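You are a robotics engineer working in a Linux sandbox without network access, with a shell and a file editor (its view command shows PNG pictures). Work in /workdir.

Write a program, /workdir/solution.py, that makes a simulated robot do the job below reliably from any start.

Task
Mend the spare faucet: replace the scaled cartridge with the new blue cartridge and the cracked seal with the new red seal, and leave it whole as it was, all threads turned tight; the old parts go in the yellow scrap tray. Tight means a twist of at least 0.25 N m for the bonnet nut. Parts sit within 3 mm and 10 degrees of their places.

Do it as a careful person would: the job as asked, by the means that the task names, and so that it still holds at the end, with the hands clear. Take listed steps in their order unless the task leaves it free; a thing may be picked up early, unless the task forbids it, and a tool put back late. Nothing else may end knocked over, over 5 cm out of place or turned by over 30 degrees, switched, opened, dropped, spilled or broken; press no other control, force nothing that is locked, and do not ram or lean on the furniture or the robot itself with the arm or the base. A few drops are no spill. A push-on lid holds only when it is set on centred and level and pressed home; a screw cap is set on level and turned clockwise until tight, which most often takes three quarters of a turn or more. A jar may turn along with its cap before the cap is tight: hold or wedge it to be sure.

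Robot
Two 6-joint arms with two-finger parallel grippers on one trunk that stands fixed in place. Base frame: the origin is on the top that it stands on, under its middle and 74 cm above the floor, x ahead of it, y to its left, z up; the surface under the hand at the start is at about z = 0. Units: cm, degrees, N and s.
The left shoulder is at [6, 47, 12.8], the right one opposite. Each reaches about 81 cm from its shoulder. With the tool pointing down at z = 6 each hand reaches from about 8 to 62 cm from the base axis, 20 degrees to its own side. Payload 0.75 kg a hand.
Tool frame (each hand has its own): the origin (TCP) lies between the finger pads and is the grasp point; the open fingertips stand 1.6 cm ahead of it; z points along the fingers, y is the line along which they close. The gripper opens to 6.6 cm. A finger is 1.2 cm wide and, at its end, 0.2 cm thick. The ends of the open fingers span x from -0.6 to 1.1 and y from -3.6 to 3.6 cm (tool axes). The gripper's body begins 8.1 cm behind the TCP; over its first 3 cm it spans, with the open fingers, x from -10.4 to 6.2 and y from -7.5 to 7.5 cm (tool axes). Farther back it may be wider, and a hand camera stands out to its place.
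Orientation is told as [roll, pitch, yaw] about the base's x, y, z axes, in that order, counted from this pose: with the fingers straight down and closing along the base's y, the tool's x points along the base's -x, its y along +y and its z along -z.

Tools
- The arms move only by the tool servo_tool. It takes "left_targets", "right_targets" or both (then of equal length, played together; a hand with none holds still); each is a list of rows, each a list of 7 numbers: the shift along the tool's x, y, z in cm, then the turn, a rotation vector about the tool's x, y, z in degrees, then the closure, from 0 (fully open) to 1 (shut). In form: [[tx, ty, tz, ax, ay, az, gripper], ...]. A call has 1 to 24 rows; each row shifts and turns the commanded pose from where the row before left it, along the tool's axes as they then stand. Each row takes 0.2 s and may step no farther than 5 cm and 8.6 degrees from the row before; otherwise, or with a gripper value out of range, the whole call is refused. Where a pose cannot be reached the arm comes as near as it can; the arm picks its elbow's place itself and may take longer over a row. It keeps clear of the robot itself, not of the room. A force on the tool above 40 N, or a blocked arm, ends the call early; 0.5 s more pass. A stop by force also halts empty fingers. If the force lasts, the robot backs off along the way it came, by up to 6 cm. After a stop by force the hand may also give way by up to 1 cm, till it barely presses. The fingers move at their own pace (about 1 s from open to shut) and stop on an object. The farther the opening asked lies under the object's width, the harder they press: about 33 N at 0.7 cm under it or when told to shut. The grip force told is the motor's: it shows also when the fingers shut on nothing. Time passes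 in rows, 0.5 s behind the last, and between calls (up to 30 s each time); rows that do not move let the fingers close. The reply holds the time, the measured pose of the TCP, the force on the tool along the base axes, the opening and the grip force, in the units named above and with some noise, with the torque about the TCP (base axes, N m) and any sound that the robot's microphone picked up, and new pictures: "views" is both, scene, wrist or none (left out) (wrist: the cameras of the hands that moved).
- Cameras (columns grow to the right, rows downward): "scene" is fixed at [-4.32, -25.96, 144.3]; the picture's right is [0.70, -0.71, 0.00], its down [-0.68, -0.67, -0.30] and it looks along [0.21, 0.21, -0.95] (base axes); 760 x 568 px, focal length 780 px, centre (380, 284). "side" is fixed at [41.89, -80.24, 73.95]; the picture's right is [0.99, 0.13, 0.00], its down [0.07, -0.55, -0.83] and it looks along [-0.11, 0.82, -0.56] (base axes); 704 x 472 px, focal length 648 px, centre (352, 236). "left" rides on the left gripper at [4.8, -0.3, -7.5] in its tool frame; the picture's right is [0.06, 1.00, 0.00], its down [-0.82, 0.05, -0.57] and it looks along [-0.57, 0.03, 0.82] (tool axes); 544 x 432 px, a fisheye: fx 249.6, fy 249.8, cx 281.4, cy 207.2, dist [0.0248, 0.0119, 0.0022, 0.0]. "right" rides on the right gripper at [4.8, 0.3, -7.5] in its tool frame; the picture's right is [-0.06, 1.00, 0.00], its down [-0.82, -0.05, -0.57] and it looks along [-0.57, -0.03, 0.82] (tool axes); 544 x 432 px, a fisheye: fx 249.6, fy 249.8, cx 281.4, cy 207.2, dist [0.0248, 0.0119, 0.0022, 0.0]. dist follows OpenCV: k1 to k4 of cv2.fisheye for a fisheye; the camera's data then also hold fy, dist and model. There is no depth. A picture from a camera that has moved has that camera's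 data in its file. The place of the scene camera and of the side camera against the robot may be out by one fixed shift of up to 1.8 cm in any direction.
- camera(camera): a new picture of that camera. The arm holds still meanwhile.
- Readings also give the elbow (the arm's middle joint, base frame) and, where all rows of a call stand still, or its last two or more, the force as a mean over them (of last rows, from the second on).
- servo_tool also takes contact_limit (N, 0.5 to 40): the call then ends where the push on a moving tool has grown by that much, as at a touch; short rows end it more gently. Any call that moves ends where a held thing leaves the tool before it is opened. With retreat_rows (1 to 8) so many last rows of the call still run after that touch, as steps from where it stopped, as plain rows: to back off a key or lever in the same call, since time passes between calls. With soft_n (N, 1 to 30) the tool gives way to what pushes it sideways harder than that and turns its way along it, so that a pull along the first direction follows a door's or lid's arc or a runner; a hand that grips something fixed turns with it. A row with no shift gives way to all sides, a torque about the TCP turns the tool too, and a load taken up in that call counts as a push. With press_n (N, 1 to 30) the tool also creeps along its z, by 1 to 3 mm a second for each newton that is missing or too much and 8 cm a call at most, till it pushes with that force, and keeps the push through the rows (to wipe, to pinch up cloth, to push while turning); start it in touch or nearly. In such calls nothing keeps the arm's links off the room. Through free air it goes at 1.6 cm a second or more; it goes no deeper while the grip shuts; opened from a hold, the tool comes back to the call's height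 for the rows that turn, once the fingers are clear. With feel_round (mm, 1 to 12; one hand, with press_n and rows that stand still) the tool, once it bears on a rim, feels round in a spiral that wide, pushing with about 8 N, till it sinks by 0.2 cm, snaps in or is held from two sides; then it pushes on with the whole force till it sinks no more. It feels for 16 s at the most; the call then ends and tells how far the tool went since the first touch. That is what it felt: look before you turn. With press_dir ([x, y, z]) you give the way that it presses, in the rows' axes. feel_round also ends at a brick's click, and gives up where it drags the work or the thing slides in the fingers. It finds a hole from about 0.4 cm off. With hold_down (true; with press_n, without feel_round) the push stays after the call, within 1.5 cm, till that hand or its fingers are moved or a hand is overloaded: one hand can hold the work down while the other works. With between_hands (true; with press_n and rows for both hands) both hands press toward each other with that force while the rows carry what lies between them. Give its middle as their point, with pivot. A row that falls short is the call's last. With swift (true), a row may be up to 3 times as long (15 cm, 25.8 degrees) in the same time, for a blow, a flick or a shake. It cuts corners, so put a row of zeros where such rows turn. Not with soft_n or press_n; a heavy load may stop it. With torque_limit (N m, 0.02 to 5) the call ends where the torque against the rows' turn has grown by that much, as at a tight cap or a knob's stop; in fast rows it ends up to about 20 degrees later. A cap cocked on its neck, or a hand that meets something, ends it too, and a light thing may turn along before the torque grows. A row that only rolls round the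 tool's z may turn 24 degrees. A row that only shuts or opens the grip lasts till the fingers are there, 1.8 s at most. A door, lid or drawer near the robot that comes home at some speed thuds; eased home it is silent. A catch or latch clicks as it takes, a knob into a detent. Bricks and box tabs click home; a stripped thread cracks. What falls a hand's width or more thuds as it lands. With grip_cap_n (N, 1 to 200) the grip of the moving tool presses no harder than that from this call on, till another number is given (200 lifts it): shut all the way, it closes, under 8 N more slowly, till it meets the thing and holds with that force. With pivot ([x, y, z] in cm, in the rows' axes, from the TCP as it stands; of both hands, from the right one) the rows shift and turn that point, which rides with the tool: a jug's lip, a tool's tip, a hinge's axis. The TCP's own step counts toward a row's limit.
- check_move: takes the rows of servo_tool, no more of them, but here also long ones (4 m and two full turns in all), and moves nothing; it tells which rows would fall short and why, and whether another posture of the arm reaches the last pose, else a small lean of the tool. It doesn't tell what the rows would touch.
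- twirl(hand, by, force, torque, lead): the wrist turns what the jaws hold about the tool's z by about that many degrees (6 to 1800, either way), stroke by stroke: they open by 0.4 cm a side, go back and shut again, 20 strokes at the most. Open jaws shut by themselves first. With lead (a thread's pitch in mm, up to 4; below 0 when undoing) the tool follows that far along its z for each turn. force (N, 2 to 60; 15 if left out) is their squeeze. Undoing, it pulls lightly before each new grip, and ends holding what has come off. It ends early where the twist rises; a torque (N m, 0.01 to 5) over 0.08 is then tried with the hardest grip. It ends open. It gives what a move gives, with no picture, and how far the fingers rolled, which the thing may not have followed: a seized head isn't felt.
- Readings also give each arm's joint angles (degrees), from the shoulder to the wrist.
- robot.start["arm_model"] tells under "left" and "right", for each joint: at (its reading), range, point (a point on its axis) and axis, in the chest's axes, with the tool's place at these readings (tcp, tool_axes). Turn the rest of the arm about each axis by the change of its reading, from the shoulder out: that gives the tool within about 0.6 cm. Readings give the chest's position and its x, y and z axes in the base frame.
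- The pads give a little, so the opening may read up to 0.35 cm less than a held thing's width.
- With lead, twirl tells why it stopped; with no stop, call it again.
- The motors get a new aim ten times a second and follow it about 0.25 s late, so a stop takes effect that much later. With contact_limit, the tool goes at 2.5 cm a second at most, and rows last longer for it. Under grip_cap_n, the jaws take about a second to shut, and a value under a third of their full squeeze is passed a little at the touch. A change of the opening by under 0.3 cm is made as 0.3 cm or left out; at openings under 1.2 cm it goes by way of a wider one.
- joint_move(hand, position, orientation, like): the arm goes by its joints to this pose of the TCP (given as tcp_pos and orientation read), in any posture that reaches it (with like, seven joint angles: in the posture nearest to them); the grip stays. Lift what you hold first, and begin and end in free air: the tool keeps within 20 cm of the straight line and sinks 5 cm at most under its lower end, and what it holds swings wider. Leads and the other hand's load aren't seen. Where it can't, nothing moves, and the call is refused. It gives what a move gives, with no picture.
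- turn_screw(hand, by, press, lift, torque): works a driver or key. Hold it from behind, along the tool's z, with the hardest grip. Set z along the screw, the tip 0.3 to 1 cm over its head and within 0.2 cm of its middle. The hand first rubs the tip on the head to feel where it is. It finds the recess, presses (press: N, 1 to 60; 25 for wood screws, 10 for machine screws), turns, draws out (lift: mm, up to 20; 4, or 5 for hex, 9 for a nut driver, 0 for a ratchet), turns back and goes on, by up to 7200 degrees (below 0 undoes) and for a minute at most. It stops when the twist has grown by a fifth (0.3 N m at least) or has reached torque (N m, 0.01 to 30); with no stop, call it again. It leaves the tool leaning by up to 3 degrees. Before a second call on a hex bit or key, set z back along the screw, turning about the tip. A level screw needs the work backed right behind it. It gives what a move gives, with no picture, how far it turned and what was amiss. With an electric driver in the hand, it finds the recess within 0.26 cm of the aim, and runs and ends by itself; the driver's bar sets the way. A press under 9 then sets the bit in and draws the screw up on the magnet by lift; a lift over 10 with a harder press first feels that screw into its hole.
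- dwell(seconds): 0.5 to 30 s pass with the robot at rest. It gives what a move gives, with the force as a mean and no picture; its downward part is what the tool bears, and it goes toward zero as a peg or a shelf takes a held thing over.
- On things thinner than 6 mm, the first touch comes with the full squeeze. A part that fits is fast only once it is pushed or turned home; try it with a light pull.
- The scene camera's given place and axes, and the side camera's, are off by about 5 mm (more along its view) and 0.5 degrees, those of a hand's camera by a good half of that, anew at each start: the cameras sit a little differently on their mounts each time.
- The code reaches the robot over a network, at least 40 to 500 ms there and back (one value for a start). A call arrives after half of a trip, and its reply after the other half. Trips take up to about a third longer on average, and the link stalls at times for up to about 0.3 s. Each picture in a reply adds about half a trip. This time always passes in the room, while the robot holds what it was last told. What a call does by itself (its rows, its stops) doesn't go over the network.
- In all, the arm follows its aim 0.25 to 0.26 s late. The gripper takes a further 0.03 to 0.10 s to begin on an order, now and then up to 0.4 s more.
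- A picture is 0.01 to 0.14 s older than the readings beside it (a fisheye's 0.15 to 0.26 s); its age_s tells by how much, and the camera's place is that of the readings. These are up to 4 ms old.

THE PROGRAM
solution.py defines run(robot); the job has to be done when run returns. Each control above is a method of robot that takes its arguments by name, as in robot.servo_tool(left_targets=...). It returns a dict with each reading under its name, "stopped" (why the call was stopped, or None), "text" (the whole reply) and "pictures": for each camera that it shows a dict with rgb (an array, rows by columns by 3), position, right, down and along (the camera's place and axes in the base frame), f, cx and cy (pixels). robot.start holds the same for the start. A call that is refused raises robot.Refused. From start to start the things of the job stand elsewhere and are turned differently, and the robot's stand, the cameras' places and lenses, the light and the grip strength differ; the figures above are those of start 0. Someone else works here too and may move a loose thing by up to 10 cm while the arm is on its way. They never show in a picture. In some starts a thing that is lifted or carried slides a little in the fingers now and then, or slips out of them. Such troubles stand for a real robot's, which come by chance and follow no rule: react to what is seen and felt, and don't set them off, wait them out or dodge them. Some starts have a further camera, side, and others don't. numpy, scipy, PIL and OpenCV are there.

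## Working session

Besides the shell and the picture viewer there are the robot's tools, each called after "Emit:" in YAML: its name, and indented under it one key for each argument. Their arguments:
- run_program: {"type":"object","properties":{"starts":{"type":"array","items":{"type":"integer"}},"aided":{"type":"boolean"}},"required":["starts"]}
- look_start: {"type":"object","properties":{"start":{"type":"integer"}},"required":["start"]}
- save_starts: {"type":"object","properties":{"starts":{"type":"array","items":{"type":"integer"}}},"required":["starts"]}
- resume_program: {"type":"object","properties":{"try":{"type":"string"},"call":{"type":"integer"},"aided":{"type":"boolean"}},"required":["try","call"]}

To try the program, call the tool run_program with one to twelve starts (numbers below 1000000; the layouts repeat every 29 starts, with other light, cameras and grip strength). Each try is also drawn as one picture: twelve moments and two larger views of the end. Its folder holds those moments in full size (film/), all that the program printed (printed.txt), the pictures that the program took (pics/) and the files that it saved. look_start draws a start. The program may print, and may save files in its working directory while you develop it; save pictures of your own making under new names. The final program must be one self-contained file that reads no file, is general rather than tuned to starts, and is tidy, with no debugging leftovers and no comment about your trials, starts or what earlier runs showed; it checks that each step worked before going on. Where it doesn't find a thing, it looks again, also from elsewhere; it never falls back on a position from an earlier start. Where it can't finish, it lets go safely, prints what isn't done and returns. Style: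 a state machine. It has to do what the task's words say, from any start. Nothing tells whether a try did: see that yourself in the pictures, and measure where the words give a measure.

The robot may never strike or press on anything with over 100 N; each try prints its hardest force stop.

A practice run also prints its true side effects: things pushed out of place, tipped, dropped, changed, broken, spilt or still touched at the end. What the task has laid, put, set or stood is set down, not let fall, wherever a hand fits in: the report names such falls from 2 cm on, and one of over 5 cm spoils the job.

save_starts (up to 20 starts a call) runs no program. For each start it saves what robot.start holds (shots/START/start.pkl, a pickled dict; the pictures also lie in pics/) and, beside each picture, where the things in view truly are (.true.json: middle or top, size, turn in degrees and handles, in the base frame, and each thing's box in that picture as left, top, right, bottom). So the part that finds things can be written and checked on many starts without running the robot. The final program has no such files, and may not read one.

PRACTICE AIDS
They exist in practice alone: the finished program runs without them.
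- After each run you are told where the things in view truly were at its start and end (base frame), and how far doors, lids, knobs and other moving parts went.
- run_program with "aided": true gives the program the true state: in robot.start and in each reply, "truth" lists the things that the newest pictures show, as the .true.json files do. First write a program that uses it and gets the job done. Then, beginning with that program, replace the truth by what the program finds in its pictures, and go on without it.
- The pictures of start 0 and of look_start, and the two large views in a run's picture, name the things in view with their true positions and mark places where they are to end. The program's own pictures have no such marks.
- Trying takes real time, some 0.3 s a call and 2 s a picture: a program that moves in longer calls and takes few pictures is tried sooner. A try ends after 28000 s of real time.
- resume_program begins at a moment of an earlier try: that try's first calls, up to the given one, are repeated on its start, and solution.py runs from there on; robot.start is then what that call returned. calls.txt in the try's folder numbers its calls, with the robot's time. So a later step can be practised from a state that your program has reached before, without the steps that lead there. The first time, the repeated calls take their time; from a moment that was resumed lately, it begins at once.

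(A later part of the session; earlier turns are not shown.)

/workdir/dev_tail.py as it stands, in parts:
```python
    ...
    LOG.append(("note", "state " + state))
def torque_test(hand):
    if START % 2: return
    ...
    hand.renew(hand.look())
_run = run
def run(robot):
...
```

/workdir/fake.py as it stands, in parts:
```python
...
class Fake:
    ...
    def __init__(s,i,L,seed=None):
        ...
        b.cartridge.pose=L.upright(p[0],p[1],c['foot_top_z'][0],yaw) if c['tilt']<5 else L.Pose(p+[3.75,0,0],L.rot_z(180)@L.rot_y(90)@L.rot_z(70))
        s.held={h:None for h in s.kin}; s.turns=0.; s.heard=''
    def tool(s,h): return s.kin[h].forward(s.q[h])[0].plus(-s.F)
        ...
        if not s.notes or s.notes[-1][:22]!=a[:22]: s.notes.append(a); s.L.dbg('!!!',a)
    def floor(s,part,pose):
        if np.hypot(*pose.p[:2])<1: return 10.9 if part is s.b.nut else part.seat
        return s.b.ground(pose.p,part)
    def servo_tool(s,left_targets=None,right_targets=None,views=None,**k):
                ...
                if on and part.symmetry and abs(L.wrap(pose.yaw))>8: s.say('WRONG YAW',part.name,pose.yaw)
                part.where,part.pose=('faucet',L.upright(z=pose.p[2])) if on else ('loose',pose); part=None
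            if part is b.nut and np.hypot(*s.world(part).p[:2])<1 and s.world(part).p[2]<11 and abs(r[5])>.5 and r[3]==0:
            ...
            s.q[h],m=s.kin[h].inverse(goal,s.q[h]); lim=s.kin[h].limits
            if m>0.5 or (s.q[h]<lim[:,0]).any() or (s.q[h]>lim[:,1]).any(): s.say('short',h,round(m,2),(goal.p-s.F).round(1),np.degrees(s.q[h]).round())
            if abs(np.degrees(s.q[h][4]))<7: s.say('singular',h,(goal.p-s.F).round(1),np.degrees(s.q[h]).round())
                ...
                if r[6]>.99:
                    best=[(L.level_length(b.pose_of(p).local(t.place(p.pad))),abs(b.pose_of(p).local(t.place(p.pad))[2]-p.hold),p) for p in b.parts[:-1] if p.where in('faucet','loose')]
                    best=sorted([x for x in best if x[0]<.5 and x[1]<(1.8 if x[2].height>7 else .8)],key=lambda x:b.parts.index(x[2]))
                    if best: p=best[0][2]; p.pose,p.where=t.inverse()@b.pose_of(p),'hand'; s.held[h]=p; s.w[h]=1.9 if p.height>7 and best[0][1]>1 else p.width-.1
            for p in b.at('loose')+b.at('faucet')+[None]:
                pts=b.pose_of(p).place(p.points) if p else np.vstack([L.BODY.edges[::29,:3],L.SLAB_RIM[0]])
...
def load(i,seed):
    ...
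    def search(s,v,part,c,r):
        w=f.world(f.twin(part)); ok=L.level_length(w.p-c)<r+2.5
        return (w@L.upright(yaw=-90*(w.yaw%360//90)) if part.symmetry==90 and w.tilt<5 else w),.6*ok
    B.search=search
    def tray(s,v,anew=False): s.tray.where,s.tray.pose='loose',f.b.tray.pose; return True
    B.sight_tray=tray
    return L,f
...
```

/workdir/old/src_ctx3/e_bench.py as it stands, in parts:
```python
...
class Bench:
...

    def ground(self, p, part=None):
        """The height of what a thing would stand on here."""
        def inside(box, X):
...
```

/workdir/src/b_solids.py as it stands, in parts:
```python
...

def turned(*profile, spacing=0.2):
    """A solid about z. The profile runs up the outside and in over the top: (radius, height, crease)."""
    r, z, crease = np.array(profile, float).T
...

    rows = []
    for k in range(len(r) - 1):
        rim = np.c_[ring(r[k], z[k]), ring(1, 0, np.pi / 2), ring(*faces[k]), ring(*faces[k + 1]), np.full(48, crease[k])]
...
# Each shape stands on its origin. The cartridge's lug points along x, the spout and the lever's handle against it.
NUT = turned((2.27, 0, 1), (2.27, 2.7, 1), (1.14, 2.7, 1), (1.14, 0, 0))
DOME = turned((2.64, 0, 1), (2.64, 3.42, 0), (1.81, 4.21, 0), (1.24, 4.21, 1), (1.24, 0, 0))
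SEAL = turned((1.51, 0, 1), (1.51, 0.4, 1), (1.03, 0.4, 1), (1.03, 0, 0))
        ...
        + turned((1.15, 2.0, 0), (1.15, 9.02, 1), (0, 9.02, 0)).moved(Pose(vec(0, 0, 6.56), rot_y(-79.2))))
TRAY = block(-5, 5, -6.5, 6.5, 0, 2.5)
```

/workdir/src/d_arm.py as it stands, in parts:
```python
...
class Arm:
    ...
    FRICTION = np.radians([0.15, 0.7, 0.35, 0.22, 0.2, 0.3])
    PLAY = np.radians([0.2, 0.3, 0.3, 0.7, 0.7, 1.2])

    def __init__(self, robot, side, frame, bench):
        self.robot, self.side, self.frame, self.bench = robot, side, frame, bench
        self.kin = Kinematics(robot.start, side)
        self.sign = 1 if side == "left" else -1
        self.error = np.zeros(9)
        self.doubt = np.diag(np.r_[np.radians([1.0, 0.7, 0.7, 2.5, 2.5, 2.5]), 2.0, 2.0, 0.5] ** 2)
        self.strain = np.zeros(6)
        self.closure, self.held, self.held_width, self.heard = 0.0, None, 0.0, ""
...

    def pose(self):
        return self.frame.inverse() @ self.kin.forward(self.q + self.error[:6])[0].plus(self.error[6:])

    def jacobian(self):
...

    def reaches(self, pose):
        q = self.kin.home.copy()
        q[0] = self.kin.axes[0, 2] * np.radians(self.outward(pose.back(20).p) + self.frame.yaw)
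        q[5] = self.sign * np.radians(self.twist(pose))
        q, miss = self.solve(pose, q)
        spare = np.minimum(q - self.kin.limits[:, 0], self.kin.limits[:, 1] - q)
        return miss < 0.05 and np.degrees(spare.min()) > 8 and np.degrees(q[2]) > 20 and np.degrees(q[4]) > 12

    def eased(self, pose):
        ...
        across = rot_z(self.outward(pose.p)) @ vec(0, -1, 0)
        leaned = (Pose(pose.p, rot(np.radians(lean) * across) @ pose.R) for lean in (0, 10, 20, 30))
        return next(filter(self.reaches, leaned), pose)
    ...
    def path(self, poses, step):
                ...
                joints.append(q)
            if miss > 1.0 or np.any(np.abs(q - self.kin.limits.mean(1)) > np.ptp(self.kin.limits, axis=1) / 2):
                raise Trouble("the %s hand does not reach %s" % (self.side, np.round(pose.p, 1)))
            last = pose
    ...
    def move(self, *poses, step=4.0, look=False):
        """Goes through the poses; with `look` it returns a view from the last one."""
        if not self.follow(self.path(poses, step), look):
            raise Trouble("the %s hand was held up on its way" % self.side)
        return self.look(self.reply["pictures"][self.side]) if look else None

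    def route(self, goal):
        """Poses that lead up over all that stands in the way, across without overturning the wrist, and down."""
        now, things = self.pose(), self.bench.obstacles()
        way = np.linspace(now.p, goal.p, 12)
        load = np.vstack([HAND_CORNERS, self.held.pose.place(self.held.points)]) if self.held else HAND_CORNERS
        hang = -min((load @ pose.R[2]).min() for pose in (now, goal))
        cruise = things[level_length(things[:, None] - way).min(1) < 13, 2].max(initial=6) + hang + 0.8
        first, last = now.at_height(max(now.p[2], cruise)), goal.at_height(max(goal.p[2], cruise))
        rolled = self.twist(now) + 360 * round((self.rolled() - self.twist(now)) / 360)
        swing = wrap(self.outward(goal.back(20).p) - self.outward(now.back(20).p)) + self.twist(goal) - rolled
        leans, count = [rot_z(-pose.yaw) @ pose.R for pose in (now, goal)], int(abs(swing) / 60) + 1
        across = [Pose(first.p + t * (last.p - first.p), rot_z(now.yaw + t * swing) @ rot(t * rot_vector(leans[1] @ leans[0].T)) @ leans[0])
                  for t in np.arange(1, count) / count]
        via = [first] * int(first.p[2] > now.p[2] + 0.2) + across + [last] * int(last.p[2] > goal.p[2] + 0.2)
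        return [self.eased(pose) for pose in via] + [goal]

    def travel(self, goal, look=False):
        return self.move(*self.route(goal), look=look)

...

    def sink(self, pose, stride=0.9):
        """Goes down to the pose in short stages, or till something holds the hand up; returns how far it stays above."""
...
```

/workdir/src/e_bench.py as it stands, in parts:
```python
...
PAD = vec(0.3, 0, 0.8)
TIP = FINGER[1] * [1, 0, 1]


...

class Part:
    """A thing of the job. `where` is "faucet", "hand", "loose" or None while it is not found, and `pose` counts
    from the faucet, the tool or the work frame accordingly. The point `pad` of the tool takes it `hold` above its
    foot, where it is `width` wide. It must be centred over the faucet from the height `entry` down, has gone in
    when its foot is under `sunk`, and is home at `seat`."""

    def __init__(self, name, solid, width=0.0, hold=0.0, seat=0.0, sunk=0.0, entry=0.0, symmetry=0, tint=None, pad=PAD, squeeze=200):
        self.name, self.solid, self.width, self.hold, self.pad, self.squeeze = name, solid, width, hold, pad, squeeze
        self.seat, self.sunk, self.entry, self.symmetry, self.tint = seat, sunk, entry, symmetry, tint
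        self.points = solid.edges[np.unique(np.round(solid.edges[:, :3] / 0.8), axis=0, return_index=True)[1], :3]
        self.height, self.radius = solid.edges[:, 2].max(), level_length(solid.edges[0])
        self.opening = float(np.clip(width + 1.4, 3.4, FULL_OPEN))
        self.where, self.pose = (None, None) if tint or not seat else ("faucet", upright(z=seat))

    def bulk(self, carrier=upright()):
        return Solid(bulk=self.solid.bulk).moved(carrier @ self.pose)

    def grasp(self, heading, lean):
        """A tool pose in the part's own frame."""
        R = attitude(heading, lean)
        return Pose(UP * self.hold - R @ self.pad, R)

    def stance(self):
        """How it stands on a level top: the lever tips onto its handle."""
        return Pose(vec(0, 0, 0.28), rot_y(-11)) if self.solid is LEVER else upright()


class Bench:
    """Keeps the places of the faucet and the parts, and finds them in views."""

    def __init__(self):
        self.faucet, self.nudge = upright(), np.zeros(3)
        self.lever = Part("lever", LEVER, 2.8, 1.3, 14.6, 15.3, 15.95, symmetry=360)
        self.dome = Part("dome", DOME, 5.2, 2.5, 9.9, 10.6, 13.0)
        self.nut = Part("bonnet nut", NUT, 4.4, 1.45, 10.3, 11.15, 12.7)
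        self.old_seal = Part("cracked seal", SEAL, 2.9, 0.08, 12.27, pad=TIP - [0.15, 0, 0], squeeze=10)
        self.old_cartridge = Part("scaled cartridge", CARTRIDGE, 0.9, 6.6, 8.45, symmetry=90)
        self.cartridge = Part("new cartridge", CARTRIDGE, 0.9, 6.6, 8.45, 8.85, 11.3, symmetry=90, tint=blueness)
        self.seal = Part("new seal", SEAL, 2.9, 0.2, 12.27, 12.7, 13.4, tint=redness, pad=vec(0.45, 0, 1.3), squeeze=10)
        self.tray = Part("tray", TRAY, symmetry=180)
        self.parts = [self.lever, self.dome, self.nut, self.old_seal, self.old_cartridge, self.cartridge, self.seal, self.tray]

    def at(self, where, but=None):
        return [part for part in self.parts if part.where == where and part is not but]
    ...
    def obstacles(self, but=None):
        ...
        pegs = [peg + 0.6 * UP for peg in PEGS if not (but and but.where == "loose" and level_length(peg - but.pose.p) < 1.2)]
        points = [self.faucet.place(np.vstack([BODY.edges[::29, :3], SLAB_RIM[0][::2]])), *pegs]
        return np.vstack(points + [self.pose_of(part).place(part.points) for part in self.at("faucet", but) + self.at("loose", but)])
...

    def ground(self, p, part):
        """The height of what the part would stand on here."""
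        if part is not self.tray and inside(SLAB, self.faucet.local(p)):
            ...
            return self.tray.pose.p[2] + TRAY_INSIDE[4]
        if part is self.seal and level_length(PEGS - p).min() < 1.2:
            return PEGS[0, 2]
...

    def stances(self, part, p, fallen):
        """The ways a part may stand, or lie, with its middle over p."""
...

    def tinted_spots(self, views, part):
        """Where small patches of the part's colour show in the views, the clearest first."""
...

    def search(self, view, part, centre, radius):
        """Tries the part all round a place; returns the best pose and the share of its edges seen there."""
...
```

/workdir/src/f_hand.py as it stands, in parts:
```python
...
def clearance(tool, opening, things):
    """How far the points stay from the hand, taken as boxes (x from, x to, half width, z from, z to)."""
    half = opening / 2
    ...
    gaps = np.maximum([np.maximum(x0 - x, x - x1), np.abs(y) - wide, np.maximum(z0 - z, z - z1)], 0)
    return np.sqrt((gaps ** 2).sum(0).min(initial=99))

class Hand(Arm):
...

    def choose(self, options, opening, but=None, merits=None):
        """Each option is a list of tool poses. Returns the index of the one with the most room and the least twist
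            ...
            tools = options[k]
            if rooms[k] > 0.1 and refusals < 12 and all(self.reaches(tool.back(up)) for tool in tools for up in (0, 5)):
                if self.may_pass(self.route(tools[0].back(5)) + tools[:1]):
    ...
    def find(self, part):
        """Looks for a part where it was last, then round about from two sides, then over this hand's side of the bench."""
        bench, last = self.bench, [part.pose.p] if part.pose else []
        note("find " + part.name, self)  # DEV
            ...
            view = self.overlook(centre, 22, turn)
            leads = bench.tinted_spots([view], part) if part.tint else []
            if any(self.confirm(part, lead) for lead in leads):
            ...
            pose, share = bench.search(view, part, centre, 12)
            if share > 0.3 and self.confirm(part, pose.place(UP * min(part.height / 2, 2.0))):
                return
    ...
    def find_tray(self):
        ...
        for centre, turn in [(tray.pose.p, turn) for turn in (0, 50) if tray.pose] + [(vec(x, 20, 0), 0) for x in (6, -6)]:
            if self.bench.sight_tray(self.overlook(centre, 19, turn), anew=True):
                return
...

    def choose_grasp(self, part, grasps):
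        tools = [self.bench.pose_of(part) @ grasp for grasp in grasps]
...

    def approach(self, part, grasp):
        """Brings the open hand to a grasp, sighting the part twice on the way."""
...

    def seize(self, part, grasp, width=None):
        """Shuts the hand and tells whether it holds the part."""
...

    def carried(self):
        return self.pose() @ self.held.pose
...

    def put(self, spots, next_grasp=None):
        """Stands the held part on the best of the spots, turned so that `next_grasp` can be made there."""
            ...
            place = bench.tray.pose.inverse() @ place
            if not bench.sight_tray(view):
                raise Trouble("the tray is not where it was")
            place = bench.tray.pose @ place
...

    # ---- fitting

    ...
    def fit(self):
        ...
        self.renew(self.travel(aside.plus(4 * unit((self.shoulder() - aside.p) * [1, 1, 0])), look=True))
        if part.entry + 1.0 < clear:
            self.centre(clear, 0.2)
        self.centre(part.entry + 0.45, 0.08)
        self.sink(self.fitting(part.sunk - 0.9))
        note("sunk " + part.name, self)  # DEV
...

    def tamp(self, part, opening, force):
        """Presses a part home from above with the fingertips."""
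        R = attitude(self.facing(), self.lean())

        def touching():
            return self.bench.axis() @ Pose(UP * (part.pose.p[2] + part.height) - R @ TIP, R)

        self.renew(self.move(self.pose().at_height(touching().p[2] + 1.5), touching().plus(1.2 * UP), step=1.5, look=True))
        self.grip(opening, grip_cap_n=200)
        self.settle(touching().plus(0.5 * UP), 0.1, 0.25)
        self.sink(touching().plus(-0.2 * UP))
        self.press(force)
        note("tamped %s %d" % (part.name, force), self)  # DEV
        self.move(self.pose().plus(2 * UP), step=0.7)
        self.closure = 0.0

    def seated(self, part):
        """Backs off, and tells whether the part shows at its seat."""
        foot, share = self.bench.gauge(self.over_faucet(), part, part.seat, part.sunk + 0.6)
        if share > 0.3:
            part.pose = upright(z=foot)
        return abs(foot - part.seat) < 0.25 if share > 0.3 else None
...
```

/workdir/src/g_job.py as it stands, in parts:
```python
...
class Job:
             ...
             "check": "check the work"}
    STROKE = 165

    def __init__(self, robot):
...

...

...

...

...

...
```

View /workdir/pics/m.png

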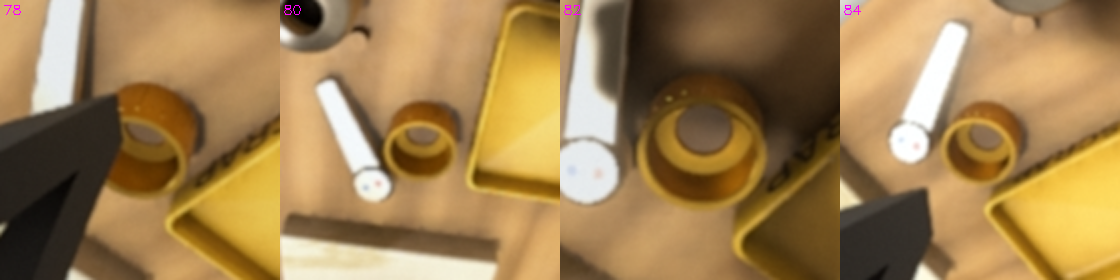

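```bash
cd /workdir && cp -r src old/src_008 && cat ed.py && cat > e1.py <<'E'
from ed import sub
f='src/b_solids.py'
sub(f,'''def turned(*profile, spacing=0.2):
    """A solid about z. The profile runs up the outside and in over the top: (radius, height, crease)."""''',
'''def turned(*profile, spacing=0.2, bore=0.0):
    """A solid about z, open below to the radius `bore`. The profile runs up the outside and in over the top:
    (radius, height, crease)."""''')
sub(f,'''    rows = []
    for k in range(len(r) - 1):''','''    rows = [np.c_[ring(bore, z[0]), ring(1, 0, np.pi / 2), ring(0, -1), ring(0, -1), np.ones(48)]] if bore else []
    for k in range(len(r) - 1):''')
sub(f,"(1.14, 2.7, 1), (1.14, 0, 0))","(1.14, 2.7, 1), (1.14, 0, 0), bore=1.93)")
sub(f,"(1.24, 4.21, 1), (1.24, 0, 0))","(1.24, 4.21, 1), (1.24, 0, 0), bore=2.4)")
sub(f,"TRAY = block(-5, 5, -6.5, 6.5, 0, 2.5)","TRAY = block(-4.9, 4.9, -6.37, 6.37, 0, 2.5)")

f='src/d_arm.py'
sub(f,'''        self.sign = 1 if side == "left" else -1
''','''        self.sign = 1 if side == "left" else -1
        self.easy = self.kin.limits + np.radians([4, -4])
        self.easy[0, 1], self.easy[2, 0], self.easy[4, 0] = np.radians([self.INWARD + 1, 15, 5])
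''')
sub(f,'''    PLAY = np.radians([0.2, 0.3, 0.3, 0.7, 0.7, 1.2])
''','''    PLAY = np.radians([0.2, 0.3, 0.3, 0.7, 0.7, 1.2])
    INWARD = 75  # how far the shoulder may swing toward the trunk
''')
sub(f,'''    def pose(self):
        return self.frame.inverse() @ self.kin.forward(self.q + self.error[:6])[0].plus(self.error[6:])
''','''    def pose(self, q=None):
        return self.frame.inverse() @ self.kin.forward((self.q if q is None else q) + self.error[:6])[0].plus(self.error[6:])
''')
sub(f,'''    def reaches(self, pose):
        q = self.kin.home.copy()
        q[0] = self.kin.axes[0, 2] * np.radians(self.outward(pose.back(20).p) + self.frame.yaw)
        q[5] = self.sign * np.radians(self.twist(pose))
        q, miss = self.solve(pose, q)
        spare = np.minimum(q - self.kin.limits[:, 0], self.kin.limits[:, 1] - q)
        return miss < 0.05 and np.degrees(spare.min()) > 8 and np.degrees(q[2]) > 20 and np.degrees(q[4]) > 12
''','''    def posture(self, pose):
        """Joint angles for a pose, with the elbow up and the wrist bent down, and by how much they miss it."""
        q = self.kin.home.copy()
        q[0] = self.kin.axes[0, 2] * np.radians(self.outward(pose.back(20).p) + self.frame.yaw)
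        q[5] = self.sign * np.radians(self.twist(pose))
        return self.solve(pose, q)

    def reaches(self, pose, spare=4):
        """Tells whether the arm takes the pose with so many degrees to spare in each joint."""
        q, miss = self.posture(pose)
        return miss < 0.05 and np.degrees(np.minimum(q - self.easy[:, 0], self.easy[:, 1] - q).min()) > spare
''')
sub(f,"for lean in (0, 10, 20, 30))","for lean in (0, 7, 14, 22, 30))")
sub(f,'''            if miss > 1.0 or np.any(np.abs(q - self.kin.limits.mean(1)) > np.ptp(self.kin.limits, axis=1) / 2):
''','''            beyond = np.abs(q - self.kin.limits.mean(1)) > np.ptp(self.kin.limits, axis=1) / 2
            if miss > 1.0 or beyond.any() or q[0] > max(np.radians(self.INWARD), self.q[0] + 0.01):
''')
sub(f,'''        if not self.follow(self.path(poses, step), look):
            raise Trouble("the %s hand was held up on its way" % self.side)
        return self.look(self.reply["pictures"][self.side]) if look else None
''','''        for _ in range(2):
            if self.follow(self.path(poses, step), look):
                return self.look(self.reply["pictures"][self.side]) if look else None
            if "left the tool" not in (self.reply["stopped"] or ""):
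                break
        raise Trouble("the %s hand was held up on its way" % self.side)
''')
s=open(f).read(); a=s.index("    def route(self, goal):"); b=s.index("    def travel(self")
s=s[:a]+'''    def route(self, goal):
        """Poses that lead up over all that stands in the way, across with the joints turning evenly, and down."""
        now, things = self.pose(), self.bench.obstacles()
        load = np.vstack([HAND_CORNERS, self.held.pose.place(self.held.points)]) if self.held else HAND_CORNERS
        way = np.vstack([np.linspace(now.p, goal.p, 8)] + [self.pose(q).p for q in np.linspace(self.q, self.posture(goal)[0], 12)])
        top = things[level_length(things[:, None] - way).min(1) < 13, 2].max(initial=6) + 0.8

        def lifted(pose):
            height = top - (load @ pose.R[2]).min()
            return self.eased(pose.at_height(height)) if height > pose.p[2] + 0.2 else pose

        first, last = lifted(now), lifted(goal)
        start, end = self.solve(first, self.q)[0], self.posture(last)[0]
        count = int((np.degrees(np.abs(end - start)) / [20, 30, 30, 40, 40, 60]).max()) + 1
        across = [lifted(self.pose(q)) for q in np.linspace(start, end, count + 1)[1:-1]]
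        return [first] * (first is not now) + across + [last] * (last is not goal) + [goal]

'''+s[b:]
open(f,'w').write(s)
sub(f,'''    def sink(self, pose, stride=0.9):''','''    def nod(self, rise, **options):
        """Rises or sinks by the shoulder alone. At the faucet's height that keeps the hand truest to its line."""
        step = np.eye(6)[1] * rise / self.jacobian()[2, 1]
        self.follow([self.q + t * step for t in np.linspace(0, 1, 2 + int(abs(rise) / 0.3))[1:]], **options)

    def sink(self, pose, stride=0.9):''')

f='src/e_bench.py'
s=open(f).read(); a=s.index("class Part:"); b=s.index("    def at(self, where")
s=s[:a]+'''class Part:
    """A thing of the job. `where` is "faucet", "hand", "loose" or None while it is not found, and `pose` counts
    from the faucet, the tool or the work frame accordingly. The point `pad` of the tool takes it `hold` above its
    foot, where it is `width` wide. It must be centred over the faucet from the height `entry` down, has gone in
    when its foot is under `sunk`, and is home at `seat`."""

    def __init__(self, name, solid, width=0.0, hold=0.0, seat=0.0, sunk=0.0, entry=0.0, symmetry=0, new=False):
        self.name, self.solid, self.width, self.hold = name, solid, width, hold
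        self.seat, self.sunk, self.entry, self.symmetry, self.new = seat, sunk, entry, symmetry, new
        self.pad, self.squeeze = (vec(0.45, 0, 1.3), 10) if solid is SEAL else (PAD, 200)
        self.tint = {SEAL: redness, CARTRIDGE: blueness}.get(solid)
        self.points = solid.edges[np.unique(np.round(solid.edges[:, :3] / 0.8), axis=0, return_index=True)[1], :3]
        self.height = solid.edges[:, 2].max()
        self.middle = UP * min(self.height / 2, 2.0)
        self.opening = float(np.clip(width + 1.4, 3.4, FULL_OPEN))
        self.where, self.pose = (None, None) if new or not seat else ("faucet", upright(z=seat))

    def bulk(self, carrier=upright()):
        return Solid(bulk=self.solid.bulk).moved(carrier @ self.pose)

    def stance(self, up=UP):
        """How it rests over the origin with about this direction of its own pointing up. The lever tips onto its handle."""
        if abs(up[2]) < 0.7:
            R = rot_y(-90) @ rot_z(-bearing(up))
        else:
            R = rot_y(180 if up[2] < 0 else -11 * (self.solid is LEVER))
        return Pose(vec(*-(R @ self.middle)[:2], -(self.solid.edges[:, :3] @ R[2]).min()), R)

    def stances(self):
        """Upright, on its side and upside down, as far as it can rest so."""
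        count = {NUT: 3, DOME: 3, CARTRIDGE: 2}.get(self.solid, 1)
        return [self.stance(up) for up in (UP, vec(1, 0, 0), -UP)[:count]]

    def grasp(self, heading, lean):
        """A tool pose in the part's own frame."""
        R = attitude(heading, lean)
        return Pose(UP * self.hold - R @ self.pad, R)

    def grip(self):
        """How far above its foot the jaws take it and how wide it is there: a lying cartridge by its collar."""
        return (5.0, 1.92) if self.solid is CARTRIDGE and self.where == "loose" and self.pose.tilt > 45 else (self.hold, self.width)

    def level_grasps(self, leans):
        """The grasps with level jaws and these leans that suit the loose part as it rests now."""
        if 45 < self.pose.tilt < 135:
            headings = bearing(self.pose.R[:, 2]) + vec(0, 180)
        else:
            headings = self.pose.yaw + np.arange(0, 360, min(self.symmetry, 180) or 15)
        point = self.pose.place(UP * self.grip()[0])
        turns = [attitude(heading, lean) for lean in leans for heading in headings]
        return [self.pose.inverse() @ Pose(point - R @ self.pad, R) for R in turns]

    def righting_grasps(self):
        """The grasps from which a quarter turn about the jaws' line brings a fallen part nearer to upright."""
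        return [grasp for grasp in self.level_grasps((52, -38)) if grasp.R[2, 2] < 0.3 or self.pose.tilt > 135]


class Bench:
    """Keeps the places of the faucet and the parts, and finds them in views."""

    def __init__(self):
        self.faucet, self.nudge, self.snags = upright(), np.zeros(3), []
        self.lever = Part("lever", LEVER, 2.8, 1.3, 14.6, 15.3, 15.95, symmetry=360)
        self.dome = Part("dome", DOME, 5.2, 2.5, 9.9, 10.6, 13.0)
        self.nut = Part("bonnet nut", NUT, 4.4, 1.45, 10.3, 11.15, 11.4)
        self.old_seal = Part("cracked seal", SEAL, 2.9, 0.2, 12.27)
        self.old_cartridge = Part("scaled cartridge", CARTRIDGE, 0.9, 6.6, 8.45, symmetry=90)
        self.cartridge = Part("new cartridge", CARTRIDGE, 0.9, 6.6, 8.45, 8.85, 11.3, symmetry=90, new=True)
        self.seal = Part("new seal", SEAL, 2.9, 0.2, 12.27, 12.7, 13.4, new=True)
        self.tray = Part("tray", TRAY, symmetry=180)
        self.parts = [self.lever, self.dome, self.nut, self.old_seal, self.old_cartridge, self.cartridge, self.seal, self.tray]

'''+s[b:]
a=s.index("    def stances(self, part, p, fallen):"); b=s.index("    def tinted_spots")
s=s[:a]+s[b:]
a=s.index("    def search(self")
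s=s[:a]+'''    def grounded(self, view, part, pose):
        """The pose, slid along the line of sight till the part rests on what is under it."""
        middle = pose.place(part.middle)
        rise = self.ground(middle, part) - pose.place(part.solid.edges[:, :3])[:, 2].min()
        return pose.plus((view.pose.p - middle) * rise / (view.pose.p - middle)[2])

    def right_colour(self, view, part, pose):
        """Tells a new part from its old twin."""
        if part.tint is None:
            return True
        level = np.percentile(part.tint(*sample(view.soft, view.project(pose.place(part.points * [0.84, 0.84, 1]))).T), 75)
        return level > 0.03 if part.new else level < 0.15

    def search(self, view, part, centre, radius):
        """Tries the part all round a place, in each stance; returns the best pose and the share of its edges seen there."""
        cover, fits = self.loose_bulk(part) + self.faucet_bulk(), [(upright(*centre), 0.0)]
        spots = np.vstack([centre + grid(*[np.arange(-12, 12.1, 2.0)] * 2, [0]), PEGS])
        spots = [vec(p[0], p[1], self.ground(p, part)) for p in spots if level_length(p - centre) <= radius]
        for stance in part.stances():
            lying = 45 < stance.tilt < 135
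            if lying and max(share for _, share in fits) > 0.55:
                continue
            poses = [upright(*p, yaw) @ stance for p in spots for yaw in range(0, 360 if lying else part.symmetry or 1, 15)]
            poses = [pose for pose in poses if not any(test(pose.place(part.points)).any() for test in cover.bulk)]
            scans = [scan_solid(view, part.solid, pose, doubt_of([0.9, 0.9, 0.2], [0.3, 0.3, 6.0]), cover, 400) for pose in poses]
            best = [pose for pose, _ in sorted(scans, key=lambda scan: -scan[1]) if self.right_colour(view, part, pose)][:6]
            doubt = doubt_of([0.3, 0.3, 0.2], [0.3, 0.3, 5.0])
            fits += [fit_solid(view, part.solid, self.grounded(view, part, pose), doubt, cover) for pose in best]
            dbg("  SEARCH", part.name, radius, round(stance.tilt), *["%.2f %s %.0f" % (s, p.p, p.yaw) for p, s in sorted(fits[-len(best):], key=lambda f: -f[1])[:2]], truth_part(part))  # DEV
        return max(fits, key=lambda fit: fit[1])

    def search_tray(self, view):
        """Looks for the tray by its colour and where it last was; tells whether it shows."""
        tray, (pose, quality) = self.tray, find_tray(view)
        guesses = [pose, pose @ upright(yaw=90)] * int(quality > 0.3) + ([tray.pose] if tray.pose else [])
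        doubt, cover = doubt_of([0.8, 0.8, 0.1], [0.3, 0.3, 5.0]), self.loose_bulk() + self.faucet_bulk()
        fits = [fit_solid(view, TRAY, guess.at_height(self.ground(guess.p, tray)), doubt, cover) for guess in guesses]
        dbg("  TRAY %.2f" % quality, *["%.2f %s %.0f" % (s, p.p, p.yaw) for p, s in fits], truth_part(tray))  # DEV
        pose, share = max(fits, key=lambda fit: fit[1], default=(None, 0.0))
        if share > 0.3:
            tray.where, tray.pose = "loose", pose
        return share > 0.3
'''
open(f,'w').write(s)
sub(f,"SLAB_RIM[0][::2]])), *pegs]","SLAB_RIM[0][::2]])), *pegs, *self.snags]")
sub(f,'''    def ground(self, p, part):
        """The height of what the part would stand on here."""''','''    def ground(self, p, part=None):
        """The height of what a part would stand on here."""''')
sub(f,"if part is self.seal and level_length(PEGS - p).min() < 1.2:","if part and part.solid is SEAL and level_length(PEGS - p).min() < 1.2:")
E
python3 e1.py && grep -n "radius" src/*.py | grep -v "^src/a_base" | head -20
```

```text
def sub(f,a,b,n=1):
    f='/workdir/src/'+f if '/' not in f else f
    s=open(f).read(); assert s.count(a)>=1,(f,a); assert n==0 or s.count(a)==1,('ambiguous',f,a); open(f,'w').write(s.replace(a,b))
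src/b_solids.py:35:    """A solid about z, open below to the radius `bore`. The profile runs up the outside and in over the top:
src/b_solids.py:36:    (radius, height, crease)."""
src/e_bench.py:226:    def search(self, view, part, centre, radius):
src/e_bench.py:230:        spots = [vec(p[0], p[1], self.ground(p, part)) for p in spots if level_length(p - centre) <= radius]
src/e_bench.py:241:            dbg("  SEARCH", part.name, radius, round(stance.tilt), *["%.2f %s %.0f" % (s, p.p, p.yaw) for p, s in sorted(fits[-len(best):], key=lambda f: -f[1])[:2]], truth_part(part))  # DEV
```

```bash
cd /workdir && grep -h "== seized" runs/008_start*/dbg.txt | grep seal | awk '{for(i=1;i<=NF;i++) if($i=="w") printf "%s:%s ", $3, $(i+1)}'; echo; cat > e2.py <<'E'
from ed import sub
sub('src/e_bench.py',"if grasp.R[2, 2] < 0.3 or","if grasp.R[2, 2] < 0 or")
sub('src/e_bench.py','''    foot, where it is `width` wide. It must be centred over the faucet from the height `entry` down, has gone in
    when its foot is under `sunk`, and is home at `seat`."""''','''    foot, where it is `width` wide. It must be centred over the faucet from the height `entry` down, has gone in
    when its foot is under `sunk`, and is home at `seat`. While it is held, `up` is that direction of its own which
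    is to point up when it is set down, and `detour` tells that it has to be, to be taken anew by the grasp `wanted`."""''')
sub('src/e_bench.py','''        self.where, self.pose = (None, None) if new or not seat else ("faucet", upright(z=seat))
''','''        self.where, self.pose = (None, None) if new or not seat else ("faucet", upright(z=seat))
        self.up, self.detour, self.wanted = UP, False, None
''')
sub('src/e_bench.py','''TIP = FINGER[1] * [1, 0, 1]
''','''PAD_EDGE = vec(0.94, 0, 0.77)
TIP = FINGER[1] * [1, 0, 1]
''')
f='src/f_hand.py'
sub(f,'''    """How far the points stay from the hand, taken as boxes (x from, x to, half width, z from, z to)."""''',
'''    """How far the points stay from the hand, taken as boxes (x from, x to, half width, z from, z to),
    and the board from the hand's body."""''')
sub(f,"    return np.sqrt((gaps ** 2).sum(0).min(initial=99))","    return min(np.sqrt((gaps ** 2).sum(0).min(initial=99)), tool.place(HAND_CORNERS[2:])[:, 2].min() - BOARD[4])")
sub(f,"def choose(self, options, opening, but=None, merits=None):","def choose(self, options, opening, but=None, merits=None, spare=4):")
sub(f,"all(self.reaches(tool.back(up)) for tool in tools for up in (0, 5))","all(self.reaches(tool.back(up), spare) for tool in tools for up in (0, 5))")
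sub(f,"leads = bench.tinted_spots([view], part) if part.tint else []","leads = bench.tinted_spots([view], part) if part.new else []")
sub(f,"pose.place(UP * min(part.height / 2, 2.0))","pose.place(part.middle)")
sub(f,"if self.bench.sight_tray(self.overlook(centre, 19, turn), anew=True):","if self.bench.search_tray(self.overlook(centre, 19, turn)):")
sub(f,"bench, last = self.bench, [part.pose.p] if part.pose else []","bench, last = self.bench, [part.pose.place(part.middle)] if part.pose else []")
s=open(f).read()
a=s.index("    def choose_grasp(self"); b=s.index("    def approach(self")
s=s[:a]+'''    def off_ground(self, tool):
        """The pose, raised as far as it takes to keep the fingertips out of the ground."""
        tips = tool.place(HAND_CORNERS[:2])
        return tool.plus(max(self.bench.ground(tips[0]) - tips[:, 2].min(), 0) * UP)

    def choose_grasp(self, part, grasps):
        """The best of the grasps for a loose part, or None."""
        tools = [self.off_ground(part.pose @ grasp) for grasp in grasps]
        k = self.choose([[tool] for tool in tools], part.opening, part)
        return None if k is None else part.pose.inverse() @ tools[k]

'''+s[b:]
a=s.index("    def seize(self"); b=s.index("    def carried(self")
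s=s[:a]+'''    def seize(self, part, grasp, least, most):
        """Shuts the hand, which then holds the part if the width is within these bounds. Returns the width."""
        pose, nominal = self.bench.pose_of(part), grasp.inverse()
        shift = self.pose().local(pose.p) - nominal.p
        width = self.grip(0, grip_cap_n=part.squeeze)
        note("seized " + part.name, self)  # DEV
        if least < width < most:
            part.where, part.pose = "hand", nominal.plus(shift * [1, 0, 1])
            part.up, part.detour, part.wanted = pose.R[2], False, None
            self.held, self.held_width = part, width
        else:
            self.grip(part.opening)
        return width

    def take(self, part, grasp):
        if grasp is None:
            part.where = None
            raise Trouble("the %s hand cannot get at the %s" % (self.side, part.name))
        width = part.grip()[1]
        try:
            self.approach(part, grasp)
            self.seize(part, grasp, width - 0.6, width + 0.4)
        finally:
            if part.where == "loose":
                part.where = None
        if self.held is None:
            part.where, part.pose = None, self.bench.pose_of(part)
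            self.move(self.pose().back(4))
            raise Trouble("the %s was missed" % part.name)

    def peel(self, seal, cartridge):
        """Lifts a seal off the cartridge, which is just as wide. The leaning pads pinch its rim with their lower
        edges beyond its middle; so they pass the cartridge still farther out, where that is narrower."""
        bench, R = self.bench, attitude(self.facing(), max(self.lean(), 30))
        outward = rot_z(self.facing())[:, 0]
        grasp = Pose(0.55 * outward + seal.height * UP - R @ PAD_EDGE, R)
        self.approach(seal, grasp)
        for _ in range(6):
            self.renew(self.look())
            self.settle(bench.pose_of(seal) @ grasp, 0.08)
            stood, start = seal.pose, self.pose()
            width = self.seize(seal, grasp, 2.42, 2.84)
            if self.held is None:
                beyond = np.sqrt(max(2.91 ** 2 - width ** 2, 0)) / 2
                grasp = grasp.plus(np.clip(0.55 - beyond, -0.35, 0.35) * outward)
                continue
            for _ in range(3):
                if self.pose().p[2] < start.p[2] + 1.3:
                    self.nod(start.p[2] + 1.8 - self.pose().p[2])
            view = self.look()
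            bench.sight_held(view, self)
            foot, share = bench.gauge(view, cartridge, cartridge.seat, cartridge.seat + 1.8, seal.bulk(self.pose()))
            if foot - cartridge.seat < 0.5 * (self.pose().p[2] - start.p[2]) or share < 0.2:
                return self.pull_off()
            self.nod(start.p[2] - self.pose().p[2] - 0.2)
            self.release("faucet")
            seal.pose, grasp = stood, grasp.plus(0.12 * outward)
        raise Trouble("the %s does not come off alone" % seal.name)

'''+s[b:]
a=s.index("    def put(self"); b=s.index("    # ---- fitting")
s=s[:a]+'''    def choose_place(self, spots, grasps):
        """The best pose for the held part on one of the spots at which all these grasps can be made, or None."""
        part, bench = self.held, self.bench
        stance, things = part.stance(part.up), cKDTree(bench.obstacles()[:, :2])
        others = np.array([bench.faucet.p] + [other.pose.p for other in bench.at("loose")])
        places, merits = [], []
        for p in spots:
            for swing in range(-150, 151, 30):
                place = upright(*p, self.outward(p) + swing - (stance @ grasps[-1]).yaw) @ stance
                points = place.place(part.points)
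                room = things.query(points[:, :2])[0].min()
                if room > 0.6 and (bench.in_tray(points).all() or inside(BOARD, points, 0.3).all()):
                    places.append(place)
                    apart, far = level_length(others - p).min(), level_length(p - self.shoulder())
                    merits.append(0.5 * min(room, 2.0) + 0.04 * min(apart, 12) - 0.05 * max(far - 44, 0))
        options = [[self.off_ground(place @ grasp) for grasp in grasps] for place in places]
        k = self.choose(options, part.opening, merits=merits, spare=10) if places else None
        return None if k is None else places[k]

    def put(self, spots):
        """Sets the held part down on the best of the spots."""
        part, bench = self.held, self.bench
        grasp = part.pose.inverse()
        place = (part.wanted and self.choose_place(spots, [grasp, part.wanted])) or self.choose_place(spots, [grasp])
        if place is None:
            raise Trouble("there is no room to set the %s down" % part.name)
        view = self.travel(self.eased((place @ grasp).plus(7 * UP)), look=True)
        bench.sight_held(view, self)
        if bench.in_tray(place.p):
            place = bench.tray.pose.inverse() @ place
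            if not bench.sight_loose(view, bench.tray):
                raise Trouble("the tray is not where it was")
            place = bench.tray.pose @ place
        bench.snags.append(place.place(part.middle))
        tool = self.off_ground(place @ part.pose.inverse())
        self.move(tool.plus(0.9 * UP), step=2.0)
        self.settle(tool.plus(0.9 * UP), 0.25, 0.4, tries=2)
        if self.sink(tool.plus(-0.4 * UP), 0.65) > 1.1:
            raise Trouble("the %s does not come down on its spot" % part.name)
        note("down " + part.name, self)  # DEV
        bench.snags.pop()
        self.release("loose")
        part.pose = place.plus((part.pose.p - place.p) * [1, 1, 0])
        if not bench.sight_loose(self.move(self.pose().back(5), step=2.0, look=True), part, 0.3):
            part.where = None

'''+s[b:]
open(f,'w').write(s)
sub(f,'''        if part.entry + 1.0 < clear:
            self.centre(clear, 0.2)
        self.centre(part.entry + 0.45, 0.08)
''','''        for foot in np.arange(clear, part.entry + 1.0, -3.3):
            self.centre(foot, 0.2)
        self.centre(part.entry + 0.45, 0.08)
        self.nod(-1.25, touching=True, contact_limit=22)
        note("nodded " + part.name, self)  # DEV
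''')
s=open(f).read()
a=s.index("    def tamp(self"); b=s.index("    def seated(self")
s=s[:a]+'''    def tamp(self, part, opening, force):
        """Presses a part home from above with the fingertips. They give way outward under the load,
        the less so the more upright they are."""
        spot = rot_z(self.facing()) @ vec(-0.007 * force, 0, part.pose.p[2] + part.height)

        def touching(lean, height):
            R = attitude(self.facing(), lean)
            return self.bench.axis() @ Pose(spot + height * UP - R @ TIP, R)

        lean = next((lean for lean in range(0, 36, 4) if self.reaches(touching(lean, 1.5), 6)), 36)
        self.renew(self.move(self.pose().at_height(touching(lean, 1.5).p[2]), touching(lean, 1.2), step=1.5, look=True))
        self.grip(opening, grip_cap_n=200)
        self.settle(touching(lean, 0.6), 0.12, 0.35)
        self.nod(touching(lean, -0.2).p[2] - self.pose().p[2], contact_limit=22)
        self.press(force)
        note("tamped %s %d" % (part.name, force), self)  # DEV
        self.move(self.eased(self.pose().plus((1.5 + force / 12) * UP)), step=0.7)
        note("unloaded", self)  # DEV
        self.closure = 0.0

'''+s[b:]
open(f,'w').write(s)

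f='src/g_job.py'
sub(f,'''"scrap_cartridge": "scrap the scaled cartridge", "ready_cartridge": "get the new cartridge ready",
             "fit_cartridge": "fit the new cartridge", "fit_seal": "fit the new seal", "nut_on": "put the nut on",
             "tighten_nut": "tighten the nut", "dome_on": "put the dome on", "lever_on": "put the lever on",
             "check": "check the work"}''','''"scrap_cartridge": "scrap the scaled cartridge", "fit_cartridge": "fit the new cartridge",
             "fit_seal": "fit the new seal", "nut_on": "put the nut on", "tighten_nut": "tighten the nut",
             "dome_on": "put the dome on", "lever_on": "put the lever on", "check": "check the work"}''')
sub(f,"bench.sight_tray(views[-2], anew=True) or bench.sight_tray(views[0], anew=True)","bench.search_tray(views[-2]) or bench.search_tray(views[0])")
s=open(f).read()
a=s.index("    def scrap(self"); b=s.index("    def nut_on(self")
s=s[:a]+'''    def scrap(self, hand, part):
        """Sees to it that a part which is off the faucet ends in the tray."""
        if part.where is None:
            hand.find(part)
        if part.where == "loose" and not self.bench.in_tray(part.pose.place(part.middle), 0.8):
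            hand.take(part, hand.choose_grasp(part, part.level_grasps(self.HANDY)))
            hand.raise_by(3.0)
        if part.where == "hand":
            hand.find_tray()
            hand.put(self.bench.tray_spots())
        if part.where is None:
            hand.find(part)
        if part.where != "loose" or not self.bench.in_tray(part.pose.place(part.middle), 0.8):
            raise Trouble("the %s is not seen in the tray" % part.name)

    def scrap_seal(self):
        hand, part = self.use("left"), self.bench.old_seal
        if part.where is None:
            hand.find(part)
        if part.where == "faucet":
            hand.peel(part, self.bench.old_cartridge)
        self.scrap(hand, part)
        return "scrap_cartridge"

    def scrap_cartridge(self):
        hand, part = self.use("left"), self.bench.old_cartridge
        if part.where is None:
            hand.find(part)
        if part.where == "faucet":
            hand.take(part, part.grasp(-90, hand.lean()))
            hand.pull_off()
        self.scrap(hand, part)
        return "fit_cartridge"

    # ---- building it up

    def fetch(self, hand, part, grasps):
        """Lifts a loose part by one of the grasps, which count on it standing. Till one of them can be made, it is
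        set down anew: turned up by a quarter if it has fallen over, or else where the hand gets at it."""
        for _ in range(6):
            if part.where == "hand" and part.detour:
                hand.put(self.bench.board_spots(hand.sign))
                if part.solid is CARTRIDGE and part.wanted not in grasps:
                    part.where = None
            if part.where is None:
                hand.find(part)
            if part.where != "loose":
                return
            fallen = part.pose.tilt > 45
            if part.solid is CARTRIDGE and not fallen:
                hand.find_lug(part)
            wanted = part.righting_grasps() if fallen else grasps
            grasp = hand.choose_grasp(part, wanted)
            if grasp is None:
                hand.take(part, hand.choose_grasp(part, part.level_grasps(self.HANDY)))
                part.detour, part.wanted = True, wanted[0]
            else:
                hand.take(part, grasp)
                if fallen:
                    part.detour, part.up = True, unit(part.up * (part.up @ grasp.R[:, 2]) - grasp.R[:, 2])
            hand.raise_by(3.0)
        raise Trouble("the %s cannot be got into the hand as it is needed" % part.name)

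    def refit(self, hand, part, grasps):
        """Brings a part onto the faucet and lets it go there."""
        self.fetch(hand, part, grasps)
        if part.where == "faucet" and part.pose.p[2] > part.sunk:
            hand.take(part, part.grasp(grasps[0].yaw if part.symmetry else hand.facing(), hand.lean()))
            hand.pull_off()
        if part.where == "hand":
            hand.fit()
            hand.press(6)
            hand.release("faucet")

    def any_heading(self, hand, part):
        return [part.grasp(heading, hand.lean()) for heading in range(0, 360, 15)]

    def fit_cartridge(self):
        hand, part = self.use("right"), self.bench.cartridge
        grasp = part.grasp(90, hand.lean())
        if part.where == "hand" and not part.detour and self.visits["fit_cartridge"] % 2:
            part.detour, part.wanted = True, grasp
        self.refit(hand, part, [grasp])
        if hand.seated(part) is False:
            hand.tamp(part, 0, 15)
            if not hand.seated(part):
                raise Trouble("the new cartridge is not home")
        part.pose = upright(z=part.seat)
        return "fit_seal"

    def fit_seal(self):
        hand, part = self.use("right"), self.bench.seal
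        self.refit(hand, part, self.any_heading(hand, part))
        if not hand.seated(part):
            hand.tamp(part, 2.3, 12)
            if not hand.seated(part):
                part.where, part.pose = None, self.bench.pose_of(part)
                raise Trouble("the new seal is not home")
        part.pose = upright(z=part.seat)
        return "nut_on"

'''+s[b:]
open(f,'w').write(s)
sub(f,'''    STROKE = 165
''','''    STROKE = 165
    HANDY = (15, 0, -15, 30, -30)  # leans by which a part may be taken just to move it
''')
sub(f,'''            for _ in range(9):
                foot = hand.regrip_nut(self.STROKE)
''','''            for stroke in range(9):
                foot = hand.regrip_nut(self.STROKE)
                if stroke % 3 == 2 and foot > nut.seat + 0.55:
                    hand.press(8)
''')
sub(f,'''                    torque_test(hand)  # DEV
''','')
sub(f,"for force in (26, 30, 30):","for force in (28, 30, 30):")
sub(f,'''                if not bench.sight_tray(view):
''','''                if not bench.sight_loose(view, bench.tray):
''')
s=open(f).read()
a=s.index("    def give_up(self"); b=s.index("        names = list(self.STEPS)")
s=s[:a]+'''    def give_up(self, state):
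        """Sets down what the hands hold, on a free spot or else right below, and withdraws them."""
        for hand in self.hands.values():
            for step in (lambda: hand.held and hand.put(self.bench.board_spots(hand.sign)),
                         lambda: hand.held and hand.sink(hand.pose().at_height(2), 2.5),
                         lambda: hand.held and hand.release("loose"), hand.rest):
                try:
                    step()
                except (Trouble, self.robot.Refused) as trouble:
                    print("while letting go:", trouble)
'''+s[b:]
open(f,'w').write(s)
s=open('dev_tail.py').read(); a=s.index("def torque_test"); b=s.index("_run = run"); open('dev_tail.py','w').write(s[:a]+s[b:])
E
python3 e2.py && python3 build.py dev dev_tail.py && python3 build.py lib && echo ok
```

```text
cracked:2.94 cracked:2.94 cracked:2.88 cracked:2.95 cracked:2.9 new:2.98 cracked:2.92 new:2.98 cracked:2.88 cracked:2.91 cracked:1.8 cracked:2.91 cracked:2.91 cracked:2.91 new:2.98 cracked:2.91 cracked:2.91 cracked:2.86 new:2.91 new:2.91 cracked:2.92 cracked:2.91 cracked:2.91 cracked:2.86 cracked:1.81 cracked:2.9 new:2.98 cracked:2.92 cracked:2.88 new:2.99 cracked:2.9 cracked:2.9 new:2.98 cracked:2.91 cracked:2.92 
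ok
```

```bash
cd /workdir && cat > e3.py <<'E'
from ed import sub
sub('src/g_job.py',"if part.solid is CARTRIDGE and part.wanted not in grasps:","if part.solid is CARTRIDGE and part.wanted is None:")
sub('src/f_hand.py',"Pose(0.55 * outward","Pose(0.58 * outward")
sub('src/f_hand.py',"2.42, 2.84)","2.42, 2.87)")
sub('src/f_hand.py',"max(2.91 ** 2 - width ** 2, 0)","max(2.95 ** 2 - width ** 2, 0)")
sub('src/f_hand.py',"np.clip(0.55 - beyond","np.clip(0.58 - beyond")
f='./fake.py'
s=open(f).read()
a=s.index("                    best=[(L.level_length"); b=s.index("            for p in b.at('loose')+b.at('faucet')+[None]:")
s=s[:a]+'''                    best=[]
                    for p in b.parts[:-1]:
                        if p.where in('faucet','loose'):
                            x,y,z=t.local(b.pose_of(p).place(p.solid.edges[:,:3])).T; m=(z<1.62)&(z>-1.1)&(x>-.16-.2*(1.62-z))&(x<.876+.075*(1.62-z))&(abs(y)<3.3)
                            if m.sum()>2: best.append((round(np.ptp(y[m]),2),-b.parts.index(p),p))
                    if best: w,_,p=max(best); p.pose,p.where=t.inverse()@b.pose_of(p),'hand'; s.held[h]=p; s.w[h]=w-.06; s.takes+=1
            elif s.drop and s.takes==s.drop[0] and s.world(part).p[2]>5 and np.hypot(*s.world(part).p[:2])>9:
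                st=part.stances(); st=st[s.drop[1]%len(st)]; c=s.world(part).p; things=b.obstacles()
                for _ in range(300):
                    q=c+s.rng.uniform(-9,9,3); pose=L.upright(q[0],q[1],b.ground(q),s.rng.uniform(0,360))@st
                    if np.linalg.norm(pose.place(part.points)[:,None,:2]-things[:,:2],axis=-1).min()>1 and not L.inside(L.SLAB,q,-2): break
                part.where,part.pose=('loose',pose); s.held[h]=None; s.w[h]=0; s.drop=None; s.say('SLIP',part.name,pose.p.round(),round(pose.tilt)); s.c[h]=s.kin[h].forward(s.q[h])[0]; stopped='left the tool'; break
'''+s[b:]
open(f,'w').write(s)
sub(f,"s.turns=0.; s.heard=''","s.turns=0.; s.heard=''; s.takes=0; s.drop=((seed//10)%100,seed%10) if (seed or 0)>=1000 else None")
sub(f,"if m>0.5 or","if m>0.5 or s.q[h][0]>np.radians(76) or")
sub(f,"if np.hypot(*pose.p[:2])<1: return","if np.hypot(*pose.p[:2])<1.5: return")
sub(f,"return s.b.ground(pose.p,part)","return s.b.ground(pose.place(part.middle),part)")
sub(f,"    def tray(s,v,anew=False): s.tray.where,s.tray.pose='loose',f.b.tray.pose; return True\n    B.sight_tray=tray","    def tray(s,v): s.tray.where,s.tray.pose='loose',f.b.tray.pose; return True\n    B.search_tray=tray")
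sub(f,"ok=L.level_length(w.p-c)<r+2.5","ok=L.level_length(w.place(part.middle)-c)<r+.5")
sub(f,"else ('loose',pose); part=None","else ('loose',pose); s.lands(part); part=None")
sub(f,"    def floor(s,","""    def lands(s,part):
        if part.where=='loose' and min(abs(part.pose.tilt-t) for t in (0,11,90,180))>4: s.say('TILTED',part.name,part.pose.tilt)
        if part.where=='loose': part.pose=part.pose.plus((s.floor(part,part.pose)-part.pose.place(part.solid.edges[:,:3])[:,2].min())*s.L.UP)
    def floor(s,""")
E
python3 e3.py && python3 build.py dev dev_tail.py && python3 build.py lib && time OMP_NUM_THREADS=1 python3 fake.py 0 4 8 15 | cut -c1-600
```

```text
@@ 0 t 436 calls 235 pics 89 cpu 5 | -3,13h-73 -8,25h-28 10,10h-94 10,21h-23 6,17h-30 -2,-26h-251 | OK | 
@@ 4 t 267 calls 146 pics 57 cpu 3 | -5,12h-81 -8,25h-38 0,21h-6 9,19h-31 6,24h-27 | ge: the new cartridge was missed / fit the new cartridge: the new cartridge was missed / fit the new cartridge: the new cartridge was missed / fit the new cartridge: the new cartridge was missed / Not done: fit the new cartridge; fit the new seal; put the nut on; tighten the nut; put the dome on; put the lever on; check the work | 
@@ 8 t 279 calls 146 pics 57 cpu 3 | -4,12h-91 -8,25h-53 0,25h-12 8,20h-11 10,24h-34 | ge: the new cartridge was missed / fit the new cartridge: the new cartridge was missed / fit the new cartridge: the new cartridge was missed / fit the new cartridge: the new cartridge was missed / Not done: fit the new cartridge; fit the new seal; put the nut on; tighten the nut; put the dome on; put the lever on; check the work | 
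@@ 15 t 445 calls 237 pics 90 cpu 5 | -3,13h-73 -8,25h-28 10,10h-94 10,21h-23 6,17h-30 -7,-19h-28 | OK | 
real	0m11.283s
user	0m17.226s
sys	0m0.217s
```

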